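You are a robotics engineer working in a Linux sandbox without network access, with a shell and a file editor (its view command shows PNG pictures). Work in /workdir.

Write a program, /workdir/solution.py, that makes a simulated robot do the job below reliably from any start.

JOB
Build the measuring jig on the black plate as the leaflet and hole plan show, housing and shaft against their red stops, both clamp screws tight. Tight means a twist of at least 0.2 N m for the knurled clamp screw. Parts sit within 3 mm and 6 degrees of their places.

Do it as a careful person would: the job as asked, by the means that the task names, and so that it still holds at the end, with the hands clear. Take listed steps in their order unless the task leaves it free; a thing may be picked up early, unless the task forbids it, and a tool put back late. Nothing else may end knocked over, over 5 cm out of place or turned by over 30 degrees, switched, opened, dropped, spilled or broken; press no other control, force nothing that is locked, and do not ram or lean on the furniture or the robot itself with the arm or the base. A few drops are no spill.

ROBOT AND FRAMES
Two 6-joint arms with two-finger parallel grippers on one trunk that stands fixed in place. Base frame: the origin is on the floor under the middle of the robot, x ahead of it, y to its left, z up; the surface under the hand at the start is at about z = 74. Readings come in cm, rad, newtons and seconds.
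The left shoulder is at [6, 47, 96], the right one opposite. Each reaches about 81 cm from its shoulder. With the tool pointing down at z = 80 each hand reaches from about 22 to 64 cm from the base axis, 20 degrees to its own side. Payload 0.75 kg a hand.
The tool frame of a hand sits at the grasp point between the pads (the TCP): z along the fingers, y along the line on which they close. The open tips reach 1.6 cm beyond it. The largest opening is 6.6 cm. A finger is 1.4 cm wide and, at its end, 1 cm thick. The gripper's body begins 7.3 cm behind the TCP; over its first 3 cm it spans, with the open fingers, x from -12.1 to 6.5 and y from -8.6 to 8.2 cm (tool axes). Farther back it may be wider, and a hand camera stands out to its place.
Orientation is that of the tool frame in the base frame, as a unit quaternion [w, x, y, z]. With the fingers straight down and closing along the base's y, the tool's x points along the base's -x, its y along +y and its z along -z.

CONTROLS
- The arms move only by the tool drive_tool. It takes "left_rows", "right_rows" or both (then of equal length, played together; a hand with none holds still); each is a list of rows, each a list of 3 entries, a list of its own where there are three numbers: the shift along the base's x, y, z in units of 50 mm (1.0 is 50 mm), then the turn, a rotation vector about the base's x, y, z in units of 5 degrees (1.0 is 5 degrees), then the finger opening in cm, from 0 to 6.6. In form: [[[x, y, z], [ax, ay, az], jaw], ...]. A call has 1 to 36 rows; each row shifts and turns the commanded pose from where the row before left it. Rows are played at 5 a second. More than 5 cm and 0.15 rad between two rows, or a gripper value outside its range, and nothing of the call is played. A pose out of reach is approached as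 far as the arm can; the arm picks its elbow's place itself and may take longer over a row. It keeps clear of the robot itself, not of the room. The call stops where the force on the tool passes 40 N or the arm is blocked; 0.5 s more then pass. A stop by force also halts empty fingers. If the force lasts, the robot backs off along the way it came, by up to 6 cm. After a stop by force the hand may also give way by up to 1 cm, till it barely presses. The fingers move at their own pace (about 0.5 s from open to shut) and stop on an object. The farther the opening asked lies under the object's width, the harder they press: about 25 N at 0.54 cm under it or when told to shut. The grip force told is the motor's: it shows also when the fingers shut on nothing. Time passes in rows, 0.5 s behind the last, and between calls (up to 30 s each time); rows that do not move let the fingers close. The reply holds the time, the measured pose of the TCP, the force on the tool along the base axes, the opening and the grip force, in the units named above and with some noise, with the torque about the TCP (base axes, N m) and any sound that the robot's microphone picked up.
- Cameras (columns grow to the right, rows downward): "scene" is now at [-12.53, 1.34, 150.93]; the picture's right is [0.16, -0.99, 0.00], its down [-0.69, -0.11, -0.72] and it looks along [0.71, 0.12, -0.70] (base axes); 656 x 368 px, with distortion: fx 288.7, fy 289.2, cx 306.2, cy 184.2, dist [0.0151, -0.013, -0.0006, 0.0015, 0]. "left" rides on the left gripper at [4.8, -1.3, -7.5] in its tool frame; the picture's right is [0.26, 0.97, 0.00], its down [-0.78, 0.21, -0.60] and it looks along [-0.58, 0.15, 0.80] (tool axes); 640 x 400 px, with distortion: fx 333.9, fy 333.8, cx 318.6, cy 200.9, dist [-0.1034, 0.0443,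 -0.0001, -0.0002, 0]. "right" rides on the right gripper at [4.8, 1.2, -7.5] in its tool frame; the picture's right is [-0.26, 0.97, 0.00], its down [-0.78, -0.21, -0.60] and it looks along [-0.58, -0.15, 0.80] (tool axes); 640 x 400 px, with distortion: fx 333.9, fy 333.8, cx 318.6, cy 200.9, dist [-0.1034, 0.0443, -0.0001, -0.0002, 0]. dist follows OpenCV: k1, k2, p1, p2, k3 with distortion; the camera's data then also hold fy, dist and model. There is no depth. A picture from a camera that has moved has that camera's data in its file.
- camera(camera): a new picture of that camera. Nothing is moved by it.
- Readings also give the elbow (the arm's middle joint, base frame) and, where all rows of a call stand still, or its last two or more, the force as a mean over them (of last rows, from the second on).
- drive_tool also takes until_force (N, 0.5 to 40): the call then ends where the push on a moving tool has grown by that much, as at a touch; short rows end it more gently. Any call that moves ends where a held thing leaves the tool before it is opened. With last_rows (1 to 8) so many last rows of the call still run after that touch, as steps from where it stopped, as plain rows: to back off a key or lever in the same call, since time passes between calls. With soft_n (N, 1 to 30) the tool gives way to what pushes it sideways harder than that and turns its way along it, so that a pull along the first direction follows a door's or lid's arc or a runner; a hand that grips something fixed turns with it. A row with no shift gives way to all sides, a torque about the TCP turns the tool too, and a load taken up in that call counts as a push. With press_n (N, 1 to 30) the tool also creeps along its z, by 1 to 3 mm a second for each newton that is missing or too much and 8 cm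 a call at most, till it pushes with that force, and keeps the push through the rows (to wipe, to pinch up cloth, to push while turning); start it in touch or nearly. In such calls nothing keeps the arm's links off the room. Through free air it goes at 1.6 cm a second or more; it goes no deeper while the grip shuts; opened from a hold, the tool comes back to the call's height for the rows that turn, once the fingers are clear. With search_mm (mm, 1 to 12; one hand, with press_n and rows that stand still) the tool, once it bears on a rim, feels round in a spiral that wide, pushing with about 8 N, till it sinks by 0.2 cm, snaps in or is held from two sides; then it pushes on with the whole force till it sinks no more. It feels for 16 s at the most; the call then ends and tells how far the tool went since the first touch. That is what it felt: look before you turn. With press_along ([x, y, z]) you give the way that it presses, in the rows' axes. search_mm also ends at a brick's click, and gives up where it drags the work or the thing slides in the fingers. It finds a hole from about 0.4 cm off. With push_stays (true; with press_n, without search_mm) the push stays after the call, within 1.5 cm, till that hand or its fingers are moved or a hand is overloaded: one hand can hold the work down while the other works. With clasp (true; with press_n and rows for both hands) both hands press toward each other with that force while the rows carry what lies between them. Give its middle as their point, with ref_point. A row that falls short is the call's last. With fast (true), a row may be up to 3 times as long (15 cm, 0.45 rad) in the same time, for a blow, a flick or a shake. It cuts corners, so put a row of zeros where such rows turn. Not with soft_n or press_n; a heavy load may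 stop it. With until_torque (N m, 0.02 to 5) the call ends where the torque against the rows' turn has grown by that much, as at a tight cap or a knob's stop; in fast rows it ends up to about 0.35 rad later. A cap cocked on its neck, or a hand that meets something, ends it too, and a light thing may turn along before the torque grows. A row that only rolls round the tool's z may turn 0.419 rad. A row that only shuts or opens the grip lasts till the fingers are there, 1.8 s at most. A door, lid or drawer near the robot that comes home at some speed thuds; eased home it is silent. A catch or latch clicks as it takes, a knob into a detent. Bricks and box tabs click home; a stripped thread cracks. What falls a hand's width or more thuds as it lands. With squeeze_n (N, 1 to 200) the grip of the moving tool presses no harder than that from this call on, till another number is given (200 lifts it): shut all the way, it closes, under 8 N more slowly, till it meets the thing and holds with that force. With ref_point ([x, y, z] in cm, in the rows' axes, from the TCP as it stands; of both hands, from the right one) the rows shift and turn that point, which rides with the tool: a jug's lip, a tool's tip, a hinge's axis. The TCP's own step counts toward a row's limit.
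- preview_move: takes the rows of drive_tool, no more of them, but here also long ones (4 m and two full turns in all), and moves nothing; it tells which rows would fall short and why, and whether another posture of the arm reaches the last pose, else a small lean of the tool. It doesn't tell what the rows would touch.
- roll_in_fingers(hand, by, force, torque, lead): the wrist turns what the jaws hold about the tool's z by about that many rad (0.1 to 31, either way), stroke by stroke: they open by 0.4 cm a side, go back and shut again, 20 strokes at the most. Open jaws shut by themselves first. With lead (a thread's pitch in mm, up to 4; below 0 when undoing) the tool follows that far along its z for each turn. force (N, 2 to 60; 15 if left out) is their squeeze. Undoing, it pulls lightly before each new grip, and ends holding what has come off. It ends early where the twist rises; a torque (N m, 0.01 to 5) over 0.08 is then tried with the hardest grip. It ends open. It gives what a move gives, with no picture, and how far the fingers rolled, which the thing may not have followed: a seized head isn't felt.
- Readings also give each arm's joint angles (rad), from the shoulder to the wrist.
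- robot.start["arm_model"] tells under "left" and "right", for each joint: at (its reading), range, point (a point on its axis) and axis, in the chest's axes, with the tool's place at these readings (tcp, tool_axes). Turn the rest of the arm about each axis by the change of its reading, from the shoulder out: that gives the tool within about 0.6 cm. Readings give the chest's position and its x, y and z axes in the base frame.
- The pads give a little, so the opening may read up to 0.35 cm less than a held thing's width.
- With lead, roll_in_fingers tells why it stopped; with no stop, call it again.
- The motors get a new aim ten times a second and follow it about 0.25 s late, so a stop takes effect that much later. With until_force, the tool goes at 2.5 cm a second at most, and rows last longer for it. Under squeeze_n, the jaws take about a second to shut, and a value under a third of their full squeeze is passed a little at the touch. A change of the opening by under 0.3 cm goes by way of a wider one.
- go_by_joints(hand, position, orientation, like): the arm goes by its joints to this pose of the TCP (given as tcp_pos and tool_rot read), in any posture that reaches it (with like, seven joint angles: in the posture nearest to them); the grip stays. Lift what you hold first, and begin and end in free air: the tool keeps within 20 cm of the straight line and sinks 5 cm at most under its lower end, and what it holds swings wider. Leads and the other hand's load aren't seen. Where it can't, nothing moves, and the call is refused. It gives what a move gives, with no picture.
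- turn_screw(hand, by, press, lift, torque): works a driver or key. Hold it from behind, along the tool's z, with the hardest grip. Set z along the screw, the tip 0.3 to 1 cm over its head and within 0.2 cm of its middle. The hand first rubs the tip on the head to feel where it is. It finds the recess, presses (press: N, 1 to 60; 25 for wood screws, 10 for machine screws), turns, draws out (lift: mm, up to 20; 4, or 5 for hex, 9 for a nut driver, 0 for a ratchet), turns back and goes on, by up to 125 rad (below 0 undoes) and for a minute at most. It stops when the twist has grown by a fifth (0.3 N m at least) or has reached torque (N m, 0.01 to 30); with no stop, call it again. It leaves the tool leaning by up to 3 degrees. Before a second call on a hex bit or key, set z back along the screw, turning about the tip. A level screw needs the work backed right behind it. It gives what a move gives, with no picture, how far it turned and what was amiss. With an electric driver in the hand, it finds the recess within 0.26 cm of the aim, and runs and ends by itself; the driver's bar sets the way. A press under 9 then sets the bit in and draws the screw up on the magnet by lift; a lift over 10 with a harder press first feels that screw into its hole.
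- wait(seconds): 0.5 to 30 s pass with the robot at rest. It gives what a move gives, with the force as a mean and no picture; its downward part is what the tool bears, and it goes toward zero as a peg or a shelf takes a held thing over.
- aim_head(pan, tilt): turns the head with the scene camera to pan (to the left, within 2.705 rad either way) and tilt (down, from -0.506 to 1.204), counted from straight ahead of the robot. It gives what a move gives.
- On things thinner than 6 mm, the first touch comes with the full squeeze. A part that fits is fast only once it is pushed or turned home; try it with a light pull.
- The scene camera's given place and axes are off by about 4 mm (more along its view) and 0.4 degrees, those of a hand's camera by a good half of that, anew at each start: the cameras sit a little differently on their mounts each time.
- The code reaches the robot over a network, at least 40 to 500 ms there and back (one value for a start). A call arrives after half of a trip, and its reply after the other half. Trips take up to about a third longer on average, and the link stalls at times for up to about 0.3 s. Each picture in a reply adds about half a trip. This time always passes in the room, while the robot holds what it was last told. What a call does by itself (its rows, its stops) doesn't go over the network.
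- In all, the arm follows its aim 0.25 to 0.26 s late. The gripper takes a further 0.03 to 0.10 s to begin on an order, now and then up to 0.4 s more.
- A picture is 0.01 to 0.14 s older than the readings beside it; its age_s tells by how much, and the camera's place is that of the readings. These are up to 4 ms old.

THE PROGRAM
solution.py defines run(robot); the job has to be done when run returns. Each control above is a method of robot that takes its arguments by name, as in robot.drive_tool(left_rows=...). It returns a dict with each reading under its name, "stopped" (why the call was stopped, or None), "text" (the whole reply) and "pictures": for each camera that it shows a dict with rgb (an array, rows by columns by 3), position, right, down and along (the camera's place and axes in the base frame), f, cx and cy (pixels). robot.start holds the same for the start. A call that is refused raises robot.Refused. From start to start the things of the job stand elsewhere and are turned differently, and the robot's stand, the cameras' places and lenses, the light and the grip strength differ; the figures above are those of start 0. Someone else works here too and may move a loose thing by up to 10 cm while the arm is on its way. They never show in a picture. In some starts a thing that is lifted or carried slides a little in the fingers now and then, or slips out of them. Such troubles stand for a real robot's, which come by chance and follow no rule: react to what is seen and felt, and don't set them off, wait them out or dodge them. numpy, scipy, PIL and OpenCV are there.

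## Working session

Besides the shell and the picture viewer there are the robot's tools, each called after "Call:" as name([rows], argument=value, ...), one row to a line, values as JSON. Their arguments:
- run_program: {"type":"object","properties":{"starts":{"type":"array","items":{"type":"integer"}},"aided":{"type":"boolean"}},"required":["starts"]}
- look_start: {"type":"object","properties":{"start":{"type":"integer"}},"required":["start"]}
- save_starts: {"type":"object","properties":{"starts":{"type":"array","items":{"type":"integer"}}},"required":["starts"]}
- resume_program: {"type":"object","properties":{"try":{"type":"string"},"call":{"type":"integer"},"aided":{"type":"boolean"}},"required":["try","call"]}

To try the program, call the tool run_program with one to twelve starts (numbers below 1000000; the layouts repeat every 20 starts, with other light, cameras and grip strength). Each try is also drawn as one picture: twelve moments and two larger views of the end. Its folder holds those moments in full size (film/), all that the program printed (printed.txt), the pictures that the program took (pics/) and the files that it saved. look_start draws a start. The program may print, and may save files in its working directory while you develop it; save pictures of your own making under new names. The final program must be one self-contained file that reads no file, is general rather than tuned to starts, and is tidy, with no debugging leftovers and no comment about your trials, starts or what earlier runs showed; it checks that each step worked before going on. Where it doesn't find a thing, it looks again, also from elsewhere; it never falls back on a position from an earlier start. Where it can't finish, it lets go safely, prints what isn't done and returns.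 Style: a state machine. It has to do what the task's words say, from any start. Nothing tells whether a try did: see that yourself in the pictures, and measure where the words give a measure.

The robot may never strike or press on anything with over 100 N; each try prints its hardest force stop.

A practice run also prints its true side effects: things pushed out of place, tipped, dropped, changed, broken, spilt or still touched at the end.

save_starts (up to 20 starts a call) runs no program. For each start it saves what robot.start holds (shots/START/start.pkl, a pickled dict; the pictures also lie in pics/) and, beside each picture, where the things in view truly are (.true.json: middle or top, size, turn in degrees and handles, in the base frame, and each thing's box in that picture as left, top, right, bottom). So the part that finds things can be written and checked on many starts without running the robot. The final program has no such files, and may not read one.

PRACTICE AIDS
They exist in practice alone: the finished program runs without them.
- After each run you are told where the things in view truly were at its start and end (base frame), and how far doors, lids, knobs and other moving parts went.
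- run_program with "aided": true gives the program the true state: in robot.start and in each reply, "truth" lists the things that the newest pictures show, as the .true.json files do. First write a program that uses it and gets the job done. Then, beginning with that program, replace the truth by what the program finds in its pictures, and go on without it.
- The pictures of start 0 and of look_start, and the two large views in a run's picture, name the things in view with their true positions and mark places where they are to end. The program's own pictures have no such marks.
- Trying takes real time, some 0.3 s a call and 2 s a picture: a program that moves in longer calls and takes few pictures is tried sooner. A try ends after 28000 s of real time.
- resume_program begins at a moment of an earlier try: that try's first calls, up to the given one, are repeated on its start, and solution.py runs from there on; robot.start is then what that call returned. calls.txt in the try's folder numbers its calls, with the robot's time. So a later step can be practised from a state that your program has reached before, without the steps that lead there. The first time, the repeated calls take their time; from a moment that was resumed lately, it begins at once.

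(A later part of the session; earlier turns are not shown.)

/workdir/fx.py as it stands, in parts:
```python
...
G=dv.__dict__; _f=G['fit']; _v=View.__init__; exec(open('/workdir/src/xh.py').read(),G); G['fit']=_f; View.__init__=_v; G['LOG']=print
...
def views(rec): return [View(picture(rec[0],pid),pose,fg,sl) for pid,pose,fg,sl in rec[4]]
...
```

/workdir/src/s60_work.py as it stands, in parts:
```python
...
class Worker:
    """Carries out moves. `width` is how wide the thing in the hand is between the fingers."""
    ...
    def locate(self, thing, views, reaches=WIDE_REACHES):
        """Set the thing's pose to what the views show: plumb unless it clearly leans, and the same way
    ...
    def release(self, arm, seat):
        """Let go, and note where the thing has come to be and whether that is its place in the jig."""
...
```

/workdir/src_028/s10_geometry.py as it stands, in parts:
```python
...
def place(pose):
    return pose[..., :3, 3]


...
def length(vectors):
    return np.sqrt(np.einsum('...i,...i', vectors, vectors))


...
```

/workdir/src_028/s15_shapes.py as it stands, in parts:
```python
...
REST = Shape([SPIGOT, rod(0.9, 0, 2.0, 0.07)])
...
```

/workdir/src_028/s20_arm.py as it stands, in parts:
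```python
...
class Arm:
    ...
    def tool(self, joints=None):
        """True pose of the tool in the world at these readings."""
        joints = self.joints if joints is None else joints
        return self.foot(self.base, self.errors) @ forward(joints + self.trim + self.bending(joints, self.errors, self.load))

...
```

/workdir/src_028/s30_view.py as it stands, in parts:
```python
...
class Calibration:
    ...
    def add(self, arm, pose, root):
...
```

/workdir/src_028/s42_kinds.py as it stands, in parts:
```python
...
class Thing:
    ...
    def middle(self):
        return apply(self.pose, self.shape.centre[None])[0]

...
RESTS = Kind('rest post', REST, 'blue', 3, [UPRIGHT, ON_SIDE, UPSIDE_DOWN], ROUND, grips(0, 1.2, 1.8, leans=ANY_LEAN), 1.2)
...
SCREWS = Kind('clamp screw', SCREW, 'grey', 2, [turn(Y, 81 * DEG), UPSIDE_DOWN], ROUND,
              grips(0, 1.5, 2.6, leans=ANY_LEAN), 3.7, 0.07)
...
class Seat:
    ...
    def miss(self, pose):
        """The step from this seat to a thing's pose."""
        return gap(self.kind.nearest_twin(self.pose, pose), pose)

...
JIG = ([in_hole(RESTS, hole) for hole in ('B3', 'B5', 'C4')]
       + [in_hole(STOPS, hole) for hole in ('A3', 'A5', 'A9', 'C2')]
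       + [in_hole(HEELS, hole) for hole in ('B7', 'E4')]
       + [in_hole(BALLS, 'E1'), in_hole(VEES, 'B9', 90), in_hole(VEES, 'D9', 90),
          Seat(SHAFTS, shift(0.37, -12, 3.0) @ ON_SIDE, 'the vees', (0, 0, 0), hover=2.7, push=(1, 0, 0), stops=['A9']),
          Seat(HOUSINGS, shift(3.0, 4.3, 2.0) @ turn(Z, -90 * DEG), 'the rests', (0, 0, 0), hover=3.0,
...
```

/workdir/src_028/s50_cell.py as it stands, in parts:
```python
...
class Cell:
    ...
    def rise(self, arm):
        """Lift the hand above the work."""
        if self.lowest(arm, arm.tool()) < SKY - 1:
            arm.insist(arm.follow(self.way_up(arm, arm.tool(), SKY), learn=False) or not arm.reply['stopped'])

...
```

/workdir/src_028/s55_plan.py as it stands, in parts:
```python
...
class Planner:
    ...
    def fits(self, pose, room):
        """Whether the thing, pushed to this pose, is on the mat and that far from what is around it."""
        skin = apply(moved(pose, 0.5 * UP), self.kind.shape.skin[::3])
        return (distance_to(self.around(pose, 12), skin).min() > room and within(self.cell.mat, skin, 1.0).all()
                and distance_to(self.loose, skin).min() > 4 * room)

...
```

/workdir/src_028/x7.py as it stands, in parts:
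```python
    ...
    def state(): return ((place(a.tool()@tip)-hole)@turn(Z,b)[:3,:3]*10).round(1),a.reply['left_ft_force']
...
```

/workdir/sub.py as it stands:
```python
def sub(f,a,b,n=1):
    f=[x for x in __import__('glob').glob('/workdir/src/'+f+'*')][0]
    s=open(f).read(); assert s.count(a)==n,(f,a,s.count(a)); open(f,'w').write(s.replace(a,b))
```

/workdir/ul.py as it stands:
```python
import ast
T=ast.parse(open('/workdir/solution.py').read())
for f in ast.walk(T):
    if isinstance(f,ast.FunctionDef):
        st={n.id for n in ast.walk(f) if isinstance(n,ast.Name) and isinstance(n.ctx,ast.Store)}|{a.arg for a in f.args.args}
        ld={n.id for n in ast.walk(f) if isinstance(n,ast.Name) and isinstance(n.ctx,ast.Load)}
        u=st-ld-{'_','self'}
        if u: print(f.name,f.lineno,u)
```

```bash
cd /workdir; ./lg.sh 028_start130 1158 50 220; cat src/s20_arm.py | sed -n 60,254p
```

```text
[put] call 1158 pic 208 sim 1990 real 2284 cpu 48 lean 56d
 sync True [0.06 -0.96 -1.34 0.49 2.49 0.67] [-2.17 3.71 -1.75 0.1 0.52 -1.02 0.58 3.39 -6.04 0.41 2.55 -5.78]
 trim 10 [0.06 0.04 -0.05 -0.04 0.02 -0.02]
 in hand 0.77 0.77 13.4 [-0.53 -0.4 -0.05 0.04 -0.17 0.07] 2.46
 strap 0.95 14.7 [1.02 -0.21 0.02 -0. 0. -0.54]
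 e [-1.24 1.21 -7.52] left [0.21 0.83 3.5 0.65 -0.71 0.08] F [-11.4, -7.3, 0.7] dq [0.37 -3.56 -3.99 -3.67 4.61 2.17] True 0.0
 e [0.21 0.83 3.5] left [-0.06 -2.12 -0.74 -0. -0.33 -0.43] F [6.4, 4.5, -4.0] dq [-0.6 -4.45 7.2 -7.79 -4.2 5.77] True 0.0
 e [-0.06 -2.12 -0.74] left [-0.28 0.07 -0.88 0.36 -0.37 -0.8] F [-10.8, -4.8, -0.6] dq [0.31 -0.43 5.27 6.56 -4.89 -1.75] True 0.0
 e [-0.28 0.07 -3.] left [0.39 0.71 2.67 0.67 -0.78 -0.8] F [-6.5, -4.4, 1.3] dq [0.62 -5.36 4.39 6.21 -4.4 -2.04] False 0.0
 along -0.12 at -0.20 -0.03 h -0.18
 e [0.39 0.71 -3.] left [1.12 1.19 3.31 1.01 -0.99 -0.5] F [-3.6, -2.5, 1.5] dq [-1.01 -0.86 -5.19 6.1 3.32 -3.27] False 0.01
 along -0.12 at -0.28 -0.02 h -0.81
 e [1.02 2.17 -7.] left [1.22 1.31 3.69 1.31 -1.23 -0.1] F [1.1, -0.3, 1.7] dq [-0.56 -4.57 2.66 14.04 -1.73 -16.38] False 0.0
 e [1.22 1.31 -7.] left [0.24 0.63 -0.13 1.08 -0.85 -0.17] F [3.6, 0.3, 2.1] dq [0.94 0.93 -0.77 1.17 -2.49 -0.41] False 0.0
 e [0.24 0.63 -7.] left [0.84 0.87 0.91 1.21 -1.12 -0.01] F [3.2, 1.8, 2.1] dq [-0.6 0.38 0.43 11.7 -0.6 -15.59] False 0.0
 e [0.84 0.87 -5.06] left [0.94 1.13 0.49 1.2 -1.11 0.01] F [0.1, -0.1, 1.7] dq [0.21 1.77 -1.58 9.36 -1.7 -12.67] False 0.0
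 pressed 0.29 [-0.94 -1.13 2.89 -1.2 1.11 -0.01]
 e [0.94 1.13 -1.39] left [1.4 1.41 -0.18 1.54 -1.13 -0.05] F [-1.8, -1.8, -1.6] dq [0.31 -1.1 1.46 14.81 -4.31 -18.38] True 0.0
 e [1.4 1.41 -0.18] left [1.09 0.93 -0.71 1.37 -1. 0.1] F [-5.1, -3.7, -0.9] dq [-0.24 1.71 -3.7 5.95 0.54 -10.06] True 0.0
 e [1.09 0.93 -0.71] left [-0.1 0.54 -1.86 1.29 -0.46 -0.18] F [3.9, 2.1, -1.2] dq [0.49 0.01 1.82 5.84 -2.34 -2.37] True 0.0
 !! 1176 stopped in row 2 (right hand): the force on the tool passed its limit at 40 N (the readings are from after the stop); the commanded pose is now the measured one {'stopped in row 2 (right hand)': 'the force on th
SETBACK the right arm was stopped: stopped in row 2 (right hand): the force on the tool passed its limit at 40 N (the readings are from after the stop); the commanded pose is now the measured one 
 
[recover] call 1176 pic 209 sim 2018 real 2339 cpu 48 
 !! 1177 stopped in row 5 (right hand): the force on the tool passed its limit at 40 N (the readings are from after the stop); the commanded pose is now the measured one {'stopped in row 5 (right hand)': 'the force on th
SETBACK the right arm was stopped: stopped in row 5 (right hand): the force on the tool passed its limit at 40 N (the readings are from after the stop); the commanded pose is now the measured one 
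[recover] call 1177 pic 209 sim 2020 real 2343 cpu 48 
 !! 1178 stopped in row 6 (right hand): the force on the tool passed its limit at 40 N (the readings are from after the stop); the commanded pose is now the measured one {'stopped in row 6 (right hand)': 'the force on th
SETBACK the right arm was stopped: stopped in row 6 (right hand): the force on the tool passed its limit at 40 N (the readings are from after the stop); the commanded pose is now the measured one 
[recover] call 1178 pic 209 sim 2022 real 2346 cpu 48 
 !! 1179 stopped in row 6 (right hand): the force on the tool passed its limit at 40 N (the readings are from after the stop); the commanded pose is now the measured one {'stopped in row 6 (right hand)': 'the force on th
SETBACK the right arm was stopped: stopped in row 6 (right hand): the force on the tool passed its limit at 40 N (the readings are from after the stop); the commanded pose is now the measured one 
[recover] call 1179 pic 209 sim 2024 real 2349 cpu 48 
 !! 1180 stopped in row 8 (right hand): the arm was blocked (hand on something outside); the commanded pose is now the measured one {'stopped in row 8 (right hand)': 'the arm was blocked (hand on something outside); the 
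SETBACK the right arm was stopped: stopped in row 8 (right hand): the arm was blocked (hand on something outside); the commanded pose is now the measured one 
[recover] call 1180 pic 209 sim 2026 real 2352 cpu 48 
[choose] call 1182 pic 209 sim 2029 real 2355 cpu 48 
[search] call 1182 pic 209 sim 2029 real 2355 cpu 48 
 sync False [-2.03 -2.03 -4.48 0.03 -3.47 -3.92] [-1.92 1.04 -1.75 2.72 -0.84 -4.36 0.58 -1.33 -7.96 8. -1.09 -5.07]
 sync True [2.63 2.14 -4.99 -0.36 5.44 0.87] [-1.92 0.46 -1.75 -0.37 -0.84 -3.39 1.41 -1.33 -5.84 8. -0.31 -5.07]
 sync True [0. -12.31 6.64 0.03 3.66 -8.03] [-0.17 0.78 5.47 -0.38 -3.18 -2.71 -0.65 0.37 -2.81 -0.21 -0.49 3.48]
search 0 2 [] []
[choose] call 1193 pic 211 sim 2054 real 2378 cpu 49 
[inspect] call 1193 pic 211 sim 2054 real 2378 cpu 49 
 sync True [2.05 3.45 -9.78 -1.2 -0.97 7.38] [-0. 0.78 -0.53 -0.38 -0.59 -2.71 -0.65 3.11 -2.81 0.54 -0.49 3.78]
 trim 20 [-0.09 0.06 0.1 -0.01 0. -0.04]
 sync True [-1.3 6.19 -13.62 4.48 3.67 -4.81] [-0. 0.78 5.47 1.69 -3.35 -3.12 -0.53 -1.36 -2.81 0.54 -0.49 3.78]
 trim 16 [0.16 0.34 -0.16 -0.02 -0. -0.01]
 sync True [2.06 -0.06 -1.06 0.05 -1.74 1.65] [-0.18 -0.19 5.47 1.69 -3.35 -3.12 -0.53 -1.36 -4.49 0.42 0.44 4.56]
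 sync True [-2.98 -8.98 5.28 -0.04 3.68 9.06] [-2.99 2.89 -1.75 -0.37 -0.84 -3.39 1.41 -1.33 -5.2 4.55 0.2 -1.45]
    def tool(self, joints=None):
        """True pose of the tool in the world at these readings."""
        joints = self.joints if joints is None else joints
        return self.foot(self.base, self.errors) @ forward(joints + self.trim + self.bending(joints, self.errors, self.load))

    def joints_for(self, tool):
        """The readings at which the tool truly has this pose."""
        true = backward(inverse(self.foot(self.base, self.errors)) @ tool)
        joints = true - self.trim - self.bending(true - self.errors[OFFSETS], self.errors, self.load)
        joints[..., 2] = np.where(true[..., 2] > 0, joints[..., 2], 0.0)
        return joints

    def lens(self, errors=None):
        """True pose of the camera in the tool frame."""
        return nudged(self.mount, (self.errors if errors is None else errors)[LENS])

    def lag(self, joints, way):
        """How far the command must lie from the joints for them to slide the given way (-1 or 1); at 0
        friction holds them most surely."""
        torque = weight_torques(joints, self.load)
        middle = torque * [0, -2.65, -1.6, 0, -1.0, 0] + [0, -6, 0, 0, 0, 0]
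        half = np.abs(torque) * [0, 1.45, 2.3, 0, 1.0, 0] + [2, 8.5, 1, 2.5, 2.5, 2.5]
        return (middle + way * half) / 1000 + (self.lag_learnt[1] * (1 + way) + self.lag_learnt[0] * (1 - way)) / 2

    def play(self, aims, jaws=None, **options):
        """Send the command through these joint angles, one to a row unless that is too long a step.
        Returns whether all rows were played."""
        jaws = np.full(len(aims), self.jaw) if jaws is None else jaws
        rows = []
        for aim, jaw in zip(np.minimum(aims, np.where(np.arange(6) == UPPER_JOINT, SHOULDER_END, np.inf)), jaws):
            for count in itertools.count(2):
                poses = forward(np.linspace(self.aim, aim, count))
                steps = gap(poses[:-1], poses[1:])
                if length(steps[:, :3]).max() < 4.5 and length(steps[:, 3:]).max() < 0.14:
                    break
            rows += [[(step[:3] / 5).tolist(), (step[3:] / DEG / 5).tolist(), float(jaw)] for step in steps]
            self.aim = aim
        self.jaw = float(jaws[-1])
        for first in range(0, len(rows), 36):
            self.take(self.robot.drive_tool(**{self.side + '_rows': rows[first:first + 36]}, **options))
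            if self.reply['stopped'] or any('out of reach' in key or 'fall' in key for key in self.reply):
                self.take_stop()
                return False
        return True

    def take_stop(self):
        """After a stop the command is no longer known."""
        self.aim = self.joints + self.lag(self.joints, 0)
        self.aim_known = False
        if self.held and 'left the tool' in (self.reply['stopped'] or ''):
            raise Setback('the %s has slipped out of the fingers' % self.held.kind.name)

    def find_aim(self):
        """In free air: set the command to a known pose close to where the hand is. Rows only give
        steps, so a stop or the sum of many small errors leaves the command unknown."""
        guess = np.clip(self.joints + self.lag(self.joints, -1), JOINT_LOW, JOINT_HIGH - 0.01)
        joints = self.aim if self.aim_known else guess
        tool = self.shoulder @ forward(joints)
        x, y, z, w = Rotation.from_matrix(tool[:3, :3]).as_quat()
        try:
            before = self.joints
            self.take(self.robot.go_by_joints(hand=self.side, position=place(tool).tolist(), orientation=[w, x, y, z],
                                              like=self.reply[self.side + '_joint angles']))
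            LOG('    sync', self.aim_known, (self.joints - before) * 1000, self.lag_learnt.ravel() * 1000)
        except self.robot.Refused as trouble:
            LOG('   !! refused', trouble)
            return
        self.aim, self.aim_known, self.elbow_rests = joints, True, False
        if self.reply['stopped']:
            self.take_stop()

    def follow(self, path, learn=True, **options):
        """Lead the joints through these readings. Each joint's slack is taken up before it turns."""
        before, self.elbow_rests = self.joints, False
        path = np.vstack([before, path])
        lag = np.clip(self.aim - before, self.lag(before, -1), self.lag(before, 1))
        aims, way = [], np.zeros(6)
        for k in range(1, len(path)):
            ahead = path[min(k + 2, len(path) - 1)] - path[k - 1]
            way = np.where(np.abs(ahead) > 0.0006, np.sign(ahead), way)
            lag = np.where(way != 0, self.lag(path[k], way), lag)
            if k == 1 and len(path) > 2:
                aims.append(before + lag)
            aims.append(path[k] + lag)
        if not self.play(aims + aims[-1:], **options):
            return False
        if learn:
            self.learn(path[-1], way)
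        return True

    def learn(self, wanted, way):
        """After a move through free air: correct the lags by what the joints fell short."""
        miss = np.clip(wanted - self.joints, -0.01, 0.01) * [0.5, 0.6, 0.6, 0.4, 0.4, 0.4]
        self.lag_learnt = np.clip(self.lag_learnt + np.array([way < -0.9, way > 0.9]) * miss, -LAG_RANGE, LAG_RANGE)

    def insist(self, played):
        if not played:
            raise Setback('the %s arm was stopped: %s' % (self.side, self.reply['stopped'] or 'out of reach'))

    def line(self, goal, pace=0.6):
        """Readings along the straight way from the tool's pose to the goal, `pace` cm to a row."""
        start = self.tool()
        step = gap(start, goal)
        count = int(max(length(step[:3]) / pace, length(step[3:]) / 0.1)) + 1
        return self.joints_for(np.array([nudged(start, step * k / count) for k in range(1, count + 1)]))

    def slide(self, goal, pace=0.6, **options):
        path = self.line(goal, pace)
        if (path[:, ELBOW] < 0.15).any() or path[-1, UPPER_JOINT] > SHOULDER_END + 0.025 or (np.abs(path[:, 5]) > 3.04).any():
            raise Setback('a move would leave the reach of the arm')
        self.insist(self.follow(path, **options))

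    def edge(self, point, target, upright=True, learn=True, wag=0.0):
        """One small step of `point` (a pose in the tool frame) toward the target. The elbow rests, and
        so does the stiff shoulder unless the step is to go up or down. The waist may wag on the way."""
        now, free = self.tool() @ point, EASY_JOINTS + [UPPER_JOINT] if upright else EASY_JOINTS
        rates = gap(now, self.tool(self.joints + 0.001 * np.eye(6)[free]) @ point) / 0.001
        weights = np.array([1, 1, 1 if upright else 0.1, 1.5, 1.5, 1.5])
        step = np.zeros(6)
        step[free] = np.linalg.lstsq(np.vstack([rates.T * weights[:, None], 0.6 * np.eye(len(free))]),
                                     np.r_[gap(now, target) * weights, np.zeros(len(free))], rcond=None)[0]
        way, wanted = np.clip(step / 0.002, -1, 1), self.joints + step
        if upright:
            way[UPPER_JOINT] = np.sign(step[UPPER_JOINT])
        if wag:
            way[WAIST] = 1
        aim = wanted + self.lag(wanted, way)
        aim[ELBOW] = self.aim[ELBOW] if self.elbow_rests else aim[ELBOW]
        self.insist(self.play(aim + np.outer([0, wag, 0, -wag, -wag, 0] if wag else [0, 0], np.eye(6)[WAIST])))
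        self.elbow_rests = True
        if learn:
            self.learn(wanted, way)
        LOG('    edge', 'want', gap(now, target)[:3] * 10, 'left', gap(self.tool() @ point, target) * [10, 10, 10, 57, 57, 57], 'F', self.reply[self.side + '_ft_force'], 'dq', (wanted - self.joints) * 1000, learn, wag)

    def settle(self, point, target, across=0.1, height=0.12, tries=6):
        """Correct until `point` is at the target, or the hand has come down on something."""
        heights = []
        for _ in range(tries):
            miss = gap(self.tool() @ point, target)
            heights.append(-miss[Z])
            if len(heights) > 2 and min(heights[-3:]) > max(height, heights[-3] - 0.06):
                break
            if length(miss[:2]) > 0.8 or length(miss[3:]) > 2.5 * DEG:
                self.slide(target @ inverse(point))
            elif abs(miss[Z]) > height or length(miss[:2]) > across:
                self.edge(point, target, abs(miss[Z]) > height)
            else:
                break

    def hoist(self, point, target, way=UP):
        """Raise `point` to the height of the target, keeping it on the line that leads there this way."""
        for _ in range(9):
            below = gap(self.tool() @ point, target)[Z]
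            if below > 0.15:
                self.edge(point, moved(target, min(1.0 - below, 0.2) * way), learn=False)

    def press(self, point, target, wag=0.0, enough=-0.6):
        """Lower `point` straight toward the target till it sinks no more, or is low enough; returns how far
        above the target that is."""
        height, stalls = gap(target, self.tool() @ point)[Z], 0
        while stalls < 3 and height > enough:
            lead = np.clip(0.6 * height, 0.3 + 0.1 * stalls, 0.7)
            self.edge(point, moved(target, (height - lead) * UP), learn=False, wag=wag * (stalls > 0 and height > 0.2))
            before, height = height, gap(target, self.tool() @ point)[Z]
            stalls = stalls + 1 + (height < 0.15) if before - height < 0.07 else 0
        return height

    def seek(self, point, mouth, short, aside, wag):
        """Draw `point` lightly over the surface, outward from `short` of the mouth of a hole, `aside` of it
        and wagging. Returns whether it has dropped in."""
        outward = unit((place(mouth) - place(self.base @ self.shoulder)) * [1, 1, 0])
        mouth, along, stalls = moved(mouth, aside * np.cross(UP, outward)), -short, 0
        self.settle(point, moved(mouth, along * outward + 0.3 * UP), 0.12, 0.22, 4)
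        miss = gap(mouth, self.tool() @ point)
        for _ in range(14):
            height = miss[Z]
            below = moved(mouth, along * outward + (height - 0.3 - 0.04 * min(stalls, 3)) * UP)
            self.edge(point, below, learn=False, wag=wag * (height < 0.22))
            miss = gap(mouth, self.tool() @ point)
            LOG('      along %.2f at %.2f %.2f h %.2f' % (along, miss[:3] @ outward, np.cross(outward, miss[:3])[Z], miss[Z]))
            if miss[Z] < -0.45:
                return True
            if height - miss[Z] < 0.07:
                stalls += 1
                along += 0.09 * (miss[Z] < 0.3)
                if stalls > 1 and max(along, miss[:3] @ outward) > 0.3:
                    break
        return False

    def relax(self):
        """Stop pushing on what the hand touches."""
        self.insist(self.play([self.joints + self.lag(self.joints, 0)] * 2))

    def set_jaw(self, opening, rows=3, **options):
        self.insist(self.play([self.aim] * rows, np.full(rows, opening), **options))
```

```bash
cd /workdir; cat > e1.py <<'EOF'
from sub import sub
sub('s60','''        """Put down what the hand holds, wherever it can."""
        self.cell.rise(arm)
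''','''        """Put down what the hand holds, wherever it can. A screw that has got as far as its thread may
        have caught, and is left there."""
        for seat in JIG:
            if seat.kind is arm.held.kind is SCREWS and length(seat.miss(arm.tool() @ arm.grip)[:3]) < 0.6:
                return self.release(arm, seat)
        self.cell.rise(arm)
''')
EOF
python3 e1.py; grep -n "ramp" src/s10_geometry.py src/s15_shapes.py src/s30_view.py | head -4; ./build.sh xh xs; export OPENBLAS_NUM_THREADS=1
cat > t5.py <<'EOF'
from tp import *
G['LOG']=print
# replay the two-view locate calls of start 90
run='028_start90'
F=fits(run)
c=state(run,303).cell
seen=set()
for rec in F:
    call,shape,pose,V=rec[1],rec[2],rec[3],rec[4]
    if 300<call<345 and shape is REST and len(V)==2 and call not in seen:
        seen.add(call)
        th=min([t for t in c.things if t.kind is RESTS],key=lambda t:length(t.middle()-place(pose)))
        th.pose=pose
        print(call,'start z',pose[2,2].round(2),pose[2,3].round(2))
        Worker(c).locate(th,views(rec)); print('  ->',th.pose[2,2].round(2),th.middle())
EOF
timeout 300 python3 -u t5.py
```

```text
UNDEFINED EXP in run
311 start z -1.0 0.05
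   locate ['0.80', '0.61', '0.84', '0.84'] [-0.1   0.09  0.62 -0.    0.01  0.  ] [-15.02  -4.65   0.12]
  -> -1.0 [-15.02  -4.65  -0.28]
331 start z 1.0 -1.89
   locate ['0.64', '0.81', '0.66', '0.85'] [   0.48   -0.73   18.84 -178.65   12.02   -0.01] [-15.04  -4.63  -0.01]
  -> -1.0 [-15.04  -4.63  -0.41]
```

```bash
cd /workdir; export OPENBLAS_NUM_THREADS=1; (timeout 400 python3 -u smoke.py 6 2>&1 | tail -8); python3 final.py; python3 ul.py; wc solution.py; sed -n 1,410p solution.py
```

```text
The jig is built.
949 5623
peak MB 156
unused ['run'] ['improve', 'missing', 'cover', 'taken', 'attempt', 'goal', 'rank', 'misses', 'rim']
  2788  17579 147859 solution.py
"""Builds the measuring jig on the hole plate with two soft arms and three cameras.

Lengths are in cm and angles in rad. Poses are 4x4 matrices, often stacked along leading axes.
The world frame is the plate's: origin in the middle of its top face, x away from the robot,
y to the left and z up.
"""
import collections
import contextlib
import itertools

import cv2
import numpy as np
from scipy.optimize import least_squares
from scipy.spatial import ConvexHull
from scipy.spatial.transform import Rotation

X, Y, Z = 0, 1, 2
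DEG = np.pi / 180
UP = np.array([0.0, 0.0, 1.0])


# ---------------------------------------------------------------------------------------------
# Geometry
# ---------------------------------------------------------------------------------------------

def turn(axis, angle):
    """Pose(s) that turn about one coordinate axis."""
    angle = np.asarray(angle, float)
    i, j = (axis + 1) % 3, (axis + 2) % 3
    out = np.zeros(angle.shape + (4, 4))
    out[..., axis, axis] = out[..., 3, 3] = 1
    out[..., i, i] = out[..., j, j] = np.cos(angle)
    out[..., j, i] = np.sin(angle)
    out[..., i, j] = -np.sin(angle)
    return out


def shift(x=0.0, y=0.0, z=0.0):
    """Pose(s) that only shift."""
    offset = np.stack(np.broadcast_arrays(x, y, z), -1)
    out = np.tile(np.eye(4), offset.shape[:-1] + (1, 1))
    out[..., :3, 3] = offset
    return out


def pose_from(rotation, position):
    out = shift(*position)
    out[:3, :3] = rotation
    return out


def place(pose):
    return pose[..., :3, 3]


def inverse(pose):
    out = np.zeros_like(pose)
    out[..., :3, :3] = np.swapaxes(pose[..., :3, :3], -1, -2)
    out[..., :3, 3] = -(out[..., :3, :3] @ pose[..., :3, 3:])[..., 0]
    out[..., 3, 3] = 1
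    return out


def apply(pose, points):
    """Points (n, 3) carried by the pose(s)."""
    moved = pose[..., :3, :].reshape(-1, 4) @ np.vstack([np.transpose(points), np.ones(len(points))])
    return np.swapaxes(moved.reshape(pose.shape[:-2] + (3, len(points))), -1, -2)


def moved(pose, offset):
    """The pose(s) shifted along the outer axes."""
    return shift(*np.moveaxis(offset, -1, 0)) @ pose


def nudged(pose, step):
    """The pose shifted by step[:3] and turned about its own origin by step[3:], in outer axes."""
    rotation = Rotation.from_rotvec(step[3:]).as_matrix()
    return pose_from(rotation @ pose[:3, :3], place(pose) + step[:3])


def gap(start, end):
    """The step for which nudged(start, step) is end."""
    rotation = end[..., :3, :3] @ np.swapaxes(start[..., :3, :3], -1, -2)
    return np.concatenate([place(end) - place(start), Rotation.from_matrix(rotation).as_rotvec()], -1)


def length(vectors):
    return np.sqrt(np.einsum('...i,...i', vectors, vectors))


def unit(vectors):
    return vectors / np.maximum(length(vectors), 1e-9)[..., None]


def first(items):
    return items[0]


def batches(items, size):
    return np.array_split(items, len(items) // size + 1)


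def grid(*axes):
    """All combinations of the given values, one to a row."""
    return np.stack(np.meshgrid(*axes, indexing='ij'), -1).reshape(-1, len(axes)).astype(float)


class Lookup:
    """A function of space, worked out once on a lattice."""

    def __init__(self, function, low, high, step):
        axes = [np.arange(a, b + step, step) for a, b in zip(low, high)]
        self.low, self.step, self.size = np.array(low), step, np.array([len(axis) for axis in axes])
        self.points = grid(*axes)
        self.values = function(self.points).reshape(self.size)

    def __call__(self, points):
        cells = [(points[..., axis] / self.step + (0.5 - low / self.step)).astype(int) for axis, low in enumerate(self.low)]
        return self.values.ravel()[np.ravel_multi_index(cells, self.size, mode='clip')]


# ---------------------------------------------------------------------------------------------
# Kinematics, in the frame of a shoulder. Joints: waist, upper arm from the vertical, bend of
# the elbow, roll of the forearm, pitch of the wrist, spin of the hand.
# ---------------------------------------------------------------------------------------------

UPPER_ARM, FOREARM, HAND = 30.594, 30.0, 19.97
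JOINT_LOW = np.array([-2.2, -1.2, 0.25, -2.0, 0.25, -2.98])
JOINT_HIGH = np.array([2.2, 1.41, 2.7, 2.0, 2.13, 2.98])
FLANGE = turn(Y, np.pi / 2)


def links(joints):
    """Poses of elbow, wrist and tool."""
    waist, upper, bend, roll, pitch, spin = np.moveaxis(joints, -1, 0)
    elbow = turn(Z, waist) @ turn(Y, upper) @ shift(z=UPPER_ARM) @ turn(Y, bend - np.pi / 2)
    wrist = elbow @ shift(x=FOREARM) @ turn(X, roll)
    return elbow, wrist, wrist @ turn(Y, pitch) @ turn(X, spin) @ FLANGE @ shift(z=HAND)


def forward(joints):
    return links(joints)[2]


def backward(tool):
    """Joints for the tool pose(s); beyond the reach the elbow comes out straight."""
    wrist = place(tool) - HAND * tool[..., :3, Z]
    waist = np.arctan2(wrist[..., Y], wrist[..., X])
    span = np.clip(length(wrist), 1.0, UPPER_ARM + FOREARM)
    bend = np.arccos(np.clip((span ** 2 - UPPER_ARM ** 2 - FOREARM ** 2) / (2 * UPPER_ARM * FOREARM), -1, 1))
    upper = (np.arctan2(length(wrist[..., :2]), wrist[..., Z])
             - np.arctan2(FOREARM * np.sin(bend), UPPER_ARM + FOREARM * np.cos(bend)))
    rest = turn(Y, np.pi / 2 - upper - bend) @ turn(Z, -waist) @ tool @ FLANGE.T
    return np.stack([waist, upper, bend, np.arctan2(rest[..., 1, 0], -rest[..., 2, 0]),
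                     np.arccos(np.clip(rest[..., 0, 0], -1, 1)), np.arctan2(rest[..., 0, 1], rest[..., 0, 2])], -1)


def weight_torques(joints, load=0.0):
    """Rough torque (N m) of the arm's weight and of a load (kg) about each joint."""
    elbow, wrist, tool = links(joints)
    torques = np.zeros(np.shape(joints))
    weights = [(place(elbow) / 2, 0.8, 1), ((place(elbow) + place(wrist)) / 2, 0.75, 2),
               ((place(wrist) + place(tool)) / 2, 0.8, 4), (place(tool), load, 4)]
    axes = [(1, elbow[..., :3, Y], 0.0), (2, elbow[..., :3, Y], place(elbow)),
            (3, wrist[..., :3, X], place(wrist)), (4, wrist[..., :3, Y], place(wrist))]
    for (centre, mass, last), (joint, axis, pivot) in itertools.product(weights, axes):
        if joint <= last:
            lever = centre - pivot
            torques[..., joint] += 0.0981 * mass * (lever[..., X] * axis[..., Y] - lever[..., Y] * axis[..., X])
    return torques


# ---------------------------------------------------------------------------------------------
# Shapes, each a union of convex pieces
# ---------------------------------------------------------------------------------------------

def circle(radius, z=0.0, x=0.0, y=0.0, count=24):
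    angles = (np.arange(count) + 0.5) * 2 * np.pi / count
    return np.c_[x + radius * np.cos(angles), y + radius * np.sin(angles), np.full(count, z)]


def lathe(*profile):
    """Corners of a turned piece, given as (radius, z) pairs."""
    return np.vstack([circle(radius, z) for radius, z in profile])


def rod(radius, bottom, top, chamfer=0.0):
    return lathe((radius - chamfer, bottom), (radius, bottom + chamfer), (radius, top - chamfer), (radius - chamfer, top))


def sphere(radius, z):
    heights = np.linspace(-1, 1, 202)[1:-1]
    angles, widths = np.arange(200) * np.pi * (3 - 5 ** 0.5), np.sqrt(1 - heights ** 2)
    return np.c_[widths * np.cos(angles), widths * np.sin(angles), heights] * radius * 1.012 + [0, 0, z]


def prism(outline, axis, low, high):
    return np.vstack([np.insert(np.array(outline, float), axis, end, axis=1) for end in (low, high)])


class Shape:
    """`marks` are (radius, z, x, y, facing) of the rims of holes, which show but are no obstacle."""

    def __init__(self, pieces, marks=(), spacing=0.25):
        self.corners = np.vstack(pieces)
        self.centre = (self.corners.min(0) + self.corners.max(0)) / 2
        self.radius = length(self.corners - self.centre).max()
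        hulls = [ConvexHull(piece) for piece in pieces]
        self.planes = [np.unique(hull.equations.round(6), axis=0) for hull in hulls]
        rows = []
        for hull, own in zip(hulls, self.planes):
            found = np.vstack([self.along_edge(*hull.points[np.delete(hull.simplices[face], k)],
                                               *hull.equations[[face, other], :3], spacing)
                               for (face, k), other in np.ndenumerate(hull.neighbors)
                               if face < other and hull.equations[face, :3] @ hull.equations[other, :3] < 0.9999])
            for planes in self.planes:
                if planes is not own:
                    found = found[(found[:, :3] @ planes[:, :3].T + planes[:, 3]).max(1) > 0.01]
            rows.append(found)
        self.skin = np.vstack([self.corners] + [found[:, :3] for found in rows])
        self.skin = self.skin[np.unique((self.skin / spacing).round(), axis=0, return_index=True)[1]]
        for radius, z, x, y, facing in marks:
            rim = circle(radius, z, x, y, 16)
            rows += [self.along_edge(a, b, [0, 0, facing], [0, 0, facing], spacing) for a, b in zip(rim, np.roll(rim, 1, 0))]
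        rows = np.vstack(rows)
        self.points, self.tangents, self.first, self.second = np.split(rows[:, :12], 4, axis=1)
        self.lengths = rows[:, 12]
        bend = (self.first * self.second).sum(1)
        self.sharp = (bend < 0.82) | (bend > 0.99999)

    @staticmethod
    def along_edge(start, end, first, second, spacing):
        count = int(length(end - start) / spacing) + 1
        points = start + (np.arange(count)[:, None] + 0.5) / count * (end - start)
        return np.c_[points, np.tile(np.r_[unit(end - start), first, second, length(end - start) / count], (count, 1))]

    def distance(self, points):
        """Distance to the shape, negative inside; a little short off its corners."""
        return np.concatenate([np.min([(planes[:, :3] @ some.T + planes[:, 3:]).max(0) for planes in self.planes], axis=0)
                               for some in batches(points, 4000)])

    def entry(self, eye, rays, grow=0.0):
        """How far along each ray the shape, grown by a margin, begins; infinite for a miss."""
        nearest = np.full(len(rays), np.inf)
        for planes in self.planes:
            outside = planes[:, :3] @ eye + planes[:, 3] - grow + 1e-9
            rates = (planes[:, :3] / -outside[:, None]) @ rays.T
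            enters = rates[outside > 0].min(0, initial=1e6)
            hit = enters > rates[outside < 0].max(0, initial=1e-9)
            nearest[hit] = np.minimum(nearest[hit], 1 / enters[hit])
        return nearest

    def edges(self, eye):
        """Indices of the edge points that show from here, the directions across them, and which of
        them lie on the outline, where that direction points outward."""
        sight = self.points - eye
        first, second = (sight * self.first).sum(1) < 0, (sight * self.second).sum(1) < 0
        index = np.nonzero((first != second) | (first & self.sharp))[0]
        index = index[self.entry(eye, sight[index], -0.015) > 1 - 0.03 / length(sight[index])]
        across = unit(np.cross(self.tangents[index], sight[index]))
        across *= np.where((across * (self.first + self.second)[index]).sum(1) < 0, -1, 1)[:, None]
        return index, across, np.isinf(self.entry(eye, sight[index] + 0.06 * across))


def box(half_x, half_y, bottom, top):
    return grid([-half_x, half_x], [-half_y, half_y], [bottom, top])


# Parts that go into a hole have their origin where the spigot begins, and z up.
SPIGOT = lathe((0.32, -1.2), (0.39, -1.05), (0.39, 0))
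REST = Shape([SPIGOT, rod(0.9, 0, 2.0, 0.07)])
STOP = Shape([SPIGOT, lathe((0.59, 0), (0.59, 4.25), (0.42, 4.42))])
HEEL = Shape([SPIGOT, rod(0.79, 0, 3.19), lathe((0.3, 3.19), (0.3, 3.68), (0.2, 3.8))])
BALL = Shape([SPIGOT, lathe((0.9, 0), (0.9, 1.4), (0.29, 1.8)), rod(0.29, 1.8, 3.6), sphere(1.0, 4.42)])
VEE = Shape([SPIGOT] + [prism([(0, 0), (side * 1.4, 0), (side * 1.4, 3.0), (side * 1.13, 3.0), (0, 1.87)], Y, -0.7, 0.7)
                        for side in (-1, 1)])
HOUSING = Shape([grid([-4.1, 6.7], [-4.2, 2.4], [0, 1.2]), rod(1.75, 1.2, 2.8)], [(1.07, 2.8, 0, 0, 1)], 0.4)
SHAFT = Shape([rod(0.8, -5.03, 5.03), rod(1.2, -1.3, 1.3)], spacing=0.35)
STRAP = Shape([prism([(x, side * y) for x, y in ((-3.8, 0.6), (-2.65, 0.9), (3.8, 0.9)) for side in (-1, 1)], Z, 0, 1)],
              [(radius, z, x, 0, 2 * z - 1) for radius, x in ((0.45, 0), (0.35, 3)) for z in (0, 1)], 0.3)
SCREW = Shape([lathe((0.31, -4.97), (0.37, -4.9), (0.37, 0)), rod(0.78, 0, 0.9),
               lathe((1.17, 0.9), (1.29, 1.02), (1.29, 2.1))])

# What stays where it is. The plate's origin is on its top, that of the others on the table.
TABLE = -2.0
PLATE = Shape([box(8.25, 14.3, TABLE, 0), box(8.25, 16.4, TABLE, TABLE + 0.35)], spacing=1.0)
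PIN_RACK = Shape([box(10.65, 7.6, 0, 2.1), box(10.65, 9.0, 0, 0.4)], spacing=0.8)
SCREW_RACK = Shape([box(1.5, 5.05, 0, 3.75), box(1.5, 6.6, 0, 0.4)], spacing=0.5)
CRADLE = Shape([box(6.2, 2.2, 0, 0.25)] + [box(0.45, 0.3, 0.25, 1.55) + at for at in grid([-3.8, 3.8], [-1.15, 1.15], [0])],
               spacing=0.5)
SHEET = Shape([prism([(0, 0), (14.85, 25.9), (15.5, 25.9), (19, 0)], Y, -21, 21)], spacing=3.0)

# The robot's own deck (base frame); the foot of an arm and a parked arm (frame of its shoulder).
DECK = Shape([grid([-45, 18.5], [-68, 68], [76, 83.3])], spacing=10.0)
TURRET = Shape([rod(9.5, -13, 4)], spacing=5.0)
PARKED_ARM = Shape([grid([-10, 37], [-10, 10], [-4, 36])], spacing=10.0)

# The finger on the tool's +y side with the gripper shut, and the rest of the hand.
FINGER_PIECES = [np.vstack([grid([-0.25, 0.75], [0.03, 0.28], [1.8]), grid([-2.6, 2.35], [0.6, 3.0], [-5.3]),
                            grid([-2.9, 2.65], [1.2], [-5.3])]),
                 np.vstack([grid([-2.3, 2.2], [0.8, 2.7], [-4.2]), grid([-2.9, 2.85], [0.6, 3.0], [-5.3]),
                            grid([-2.4, 2.4], [0.6, 4.0], [-7.3])])]
FINGERS = {side: Shape([piece * [1, side, 1] for piece in FINGER_PIECES], spacing=0.5) for side in (-1, 1)}


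def finger_bodies(tool, opening):
    return [(shape, tool @ shift(y=side * opening / 2)) for side, shape in FINGERS.items()]


def hull_points(corners, spacing):
    """Points all over the faces of a convex piece, about `spacing` apart."""
    hull, points = ConvexHull(corners), []
    for a, b, c in hull.points[hull.simplices]:
        shares = grid(*[np.linspace(0, 1, int(2 * max(length(b - a), length(c - a)) / spacing) + 2)] * 2)
        points.append(a + shares[shares.sum(1) < 1.001] @ [b - a, c - a])
    points = np.vstack([hull.points[hull.vertices]] + points)
    first = np.unique((points / spacing).round(), axis=0, return_index=True)[1]
    return points[np.union1d(first, np.arange(len(hull.vertices)))]


FINGER_END = grid([-0.25, 0.75], [0.92], [1.15])
FINGER_POINTS = np.vstack([hull_points(np.vstack([FINGER_PIECES[0], FINGER_END]), 0.7), hull_points(FINGER_PIECES[1], 1.5)])
PALM_POINTS = np.vstack([hull_points(grid(*sides), spacing) for *sides, spacing in (
    ([-2.7, 2.2], [-8.6, 8.6], [-10, -7.3], 1.6), ([2.2, 6.5], [-2.9, 2.9], [-10.3, -7.3], 1.5),
    ([-12.1, -6.5], [-2.4, 2.4], [-14.3, -9.7], 2.0), ([-6.5, 2.5], [-3.5, 3.5], [-23, -10], 3.5))])


def hand_points(opening):
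    """Points on the hand in the tool frame, and the room (cm) that each needs around it."""
    finger = FINGER_POINTS + [0, opening / 2, 0]
    points = np.vstack([finger, finger * [1, -1, 1], PALM_POINTS])
    return points, np.interp(points[:, Z], [-10, -5, 1.8], [0.9, 0.35, 0.1])


def clearance(poses, points, needs, bodies, floor=TABLE, enough=1.0):
    """For each pose: how much more room than they need its points have, up to `enough`."""
    if len(poses) > 300:
        return np.concatenate([clearance(some, points, needs, bodies, floor, enough) for some in batches(poses, 300)])
    world, needs = apply(poses, points), np.broadcast_to(needs, len(points))
    room = np.minimum(world[..., Z] - floor - needs, enough)
    for shape, pose in bodies:
        corners = apply(pose, shape.corners)
        low, high = corners.min(0) - enough - 1, corners.max(0) + enough + 1
        i, j = np.nonzero((world[..., Z] < high[Z]) & (world[..., Y] > low[Y]) & (world[..., Y] < high[Y]))
        near = (world[i, j, X] > low[X]) & (world[i, j, X] < high[X])
        i, j = i[near], j[near]
        room[i, j] = np.minimum(room[i, j], shape.distance(apply(inverse(pose), world[i, j])) - needs[j])
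    return room.min(-1)


# ---------------------------------------------------------------------------------------------
# One arm: its calibrated model and a controller that allows for the friction in its joints
# ---------------------------------------------------------------------------------------------

FULL_OPENING = 6.6
SAGGING_JOINTS = [1, 2, 3, 4]
OFFSETS, LENS, SAG, FOOT = slice(0, 6), slice(6, 12), slice(12, 16), slice(16, 22)
ERROR_SPREAD = np.repeat([0.04, 0.18, 0.004, 0.002, 0.35, 0.005], [6, 3, 3, 4, 3, 3])
WAIST, UPPER_JOINT, ELBOW, EASY_JOINTS = 0, 1, 2, [0, 3, 4, 5]
WAG, SHOULDER_END = 0.01, 1.405
LAG_RANGE = np.array([0.006, 0.03, 0.02, 0.008, 0.008, 0.008])


class Setback(Exception):
    """A step did not work; the state machine looks again and tries anew."""


def camera_pose(picture):
    """Where the robot says that the camera of this picture is, in the base frame."""
    axes = np.array([picture['right'], picture['down'], picture['along']]).T
    return pose_from(Rotation.from_matrix(axes).as_matrix(), picture['position'])


class Arm:
    """`errors` holds how far the joints' readings, the camera's mount and the arm's foot are off,
    and how much the links sag. `trim` is what the latest sight of the plate added to the joints."""

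    def __init__(self, robot, side):
        self.robot, self.side = robot, side
        chest = np.array(robot.start['chest position'])
        self.shoulder = shift(*(chest + robot.start['arm_model'][side]['point'][1]))
        self.mount = inverse(self.read_tool(robot.start)) @ camera_pose(robot.start['pictures'][side])
        self.base = np.eye(4)
        self.errors, self.trim = np.zeros(len(ERROR_SPREAD)), np.zeros(6)
        self.load, self.jaw = 0.0, FULL_OPENING
        self.held, self.grip = None, None
        self.lag_learnt = np.zeros((2, 6))
        self.take(robot.start)
        self.aim, self.aim_known, self.elbow_rests = self.joints.copy(), False, False

    def read_tool(self, reply):
        w, x, y, z = reply[self.side + '_tool_rot']
        return pose_from(Rotation.from_quat([x, y, z, w]).as_matrix(), reply[self.side + '_tcp_pos'])

    def take(self, reply):
        self.reply = reply
        self.joints = backward(inverse(self.shoulder) @ self.read_tool(reply))
        self.opening = reply[self.side + '_opening']

    def bending(self, joints, errors, load):
        angles = np.zeros(np.shape(joints)) + errors[OFFSETS]
        angles[..., SAGGING_JOINTS] += errors[SAG] * weight_torques(joints, load)[..., SAGGING_JOINTS]
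        return angles

    def foot(self, base, errors):
        return nudged(base @ self.shoulder, errors[FOOT])

    def tool(self, joints=None):
        """True pose of the tool in the world at these readings."""
        joints = self.joints if joints is None else joints
```

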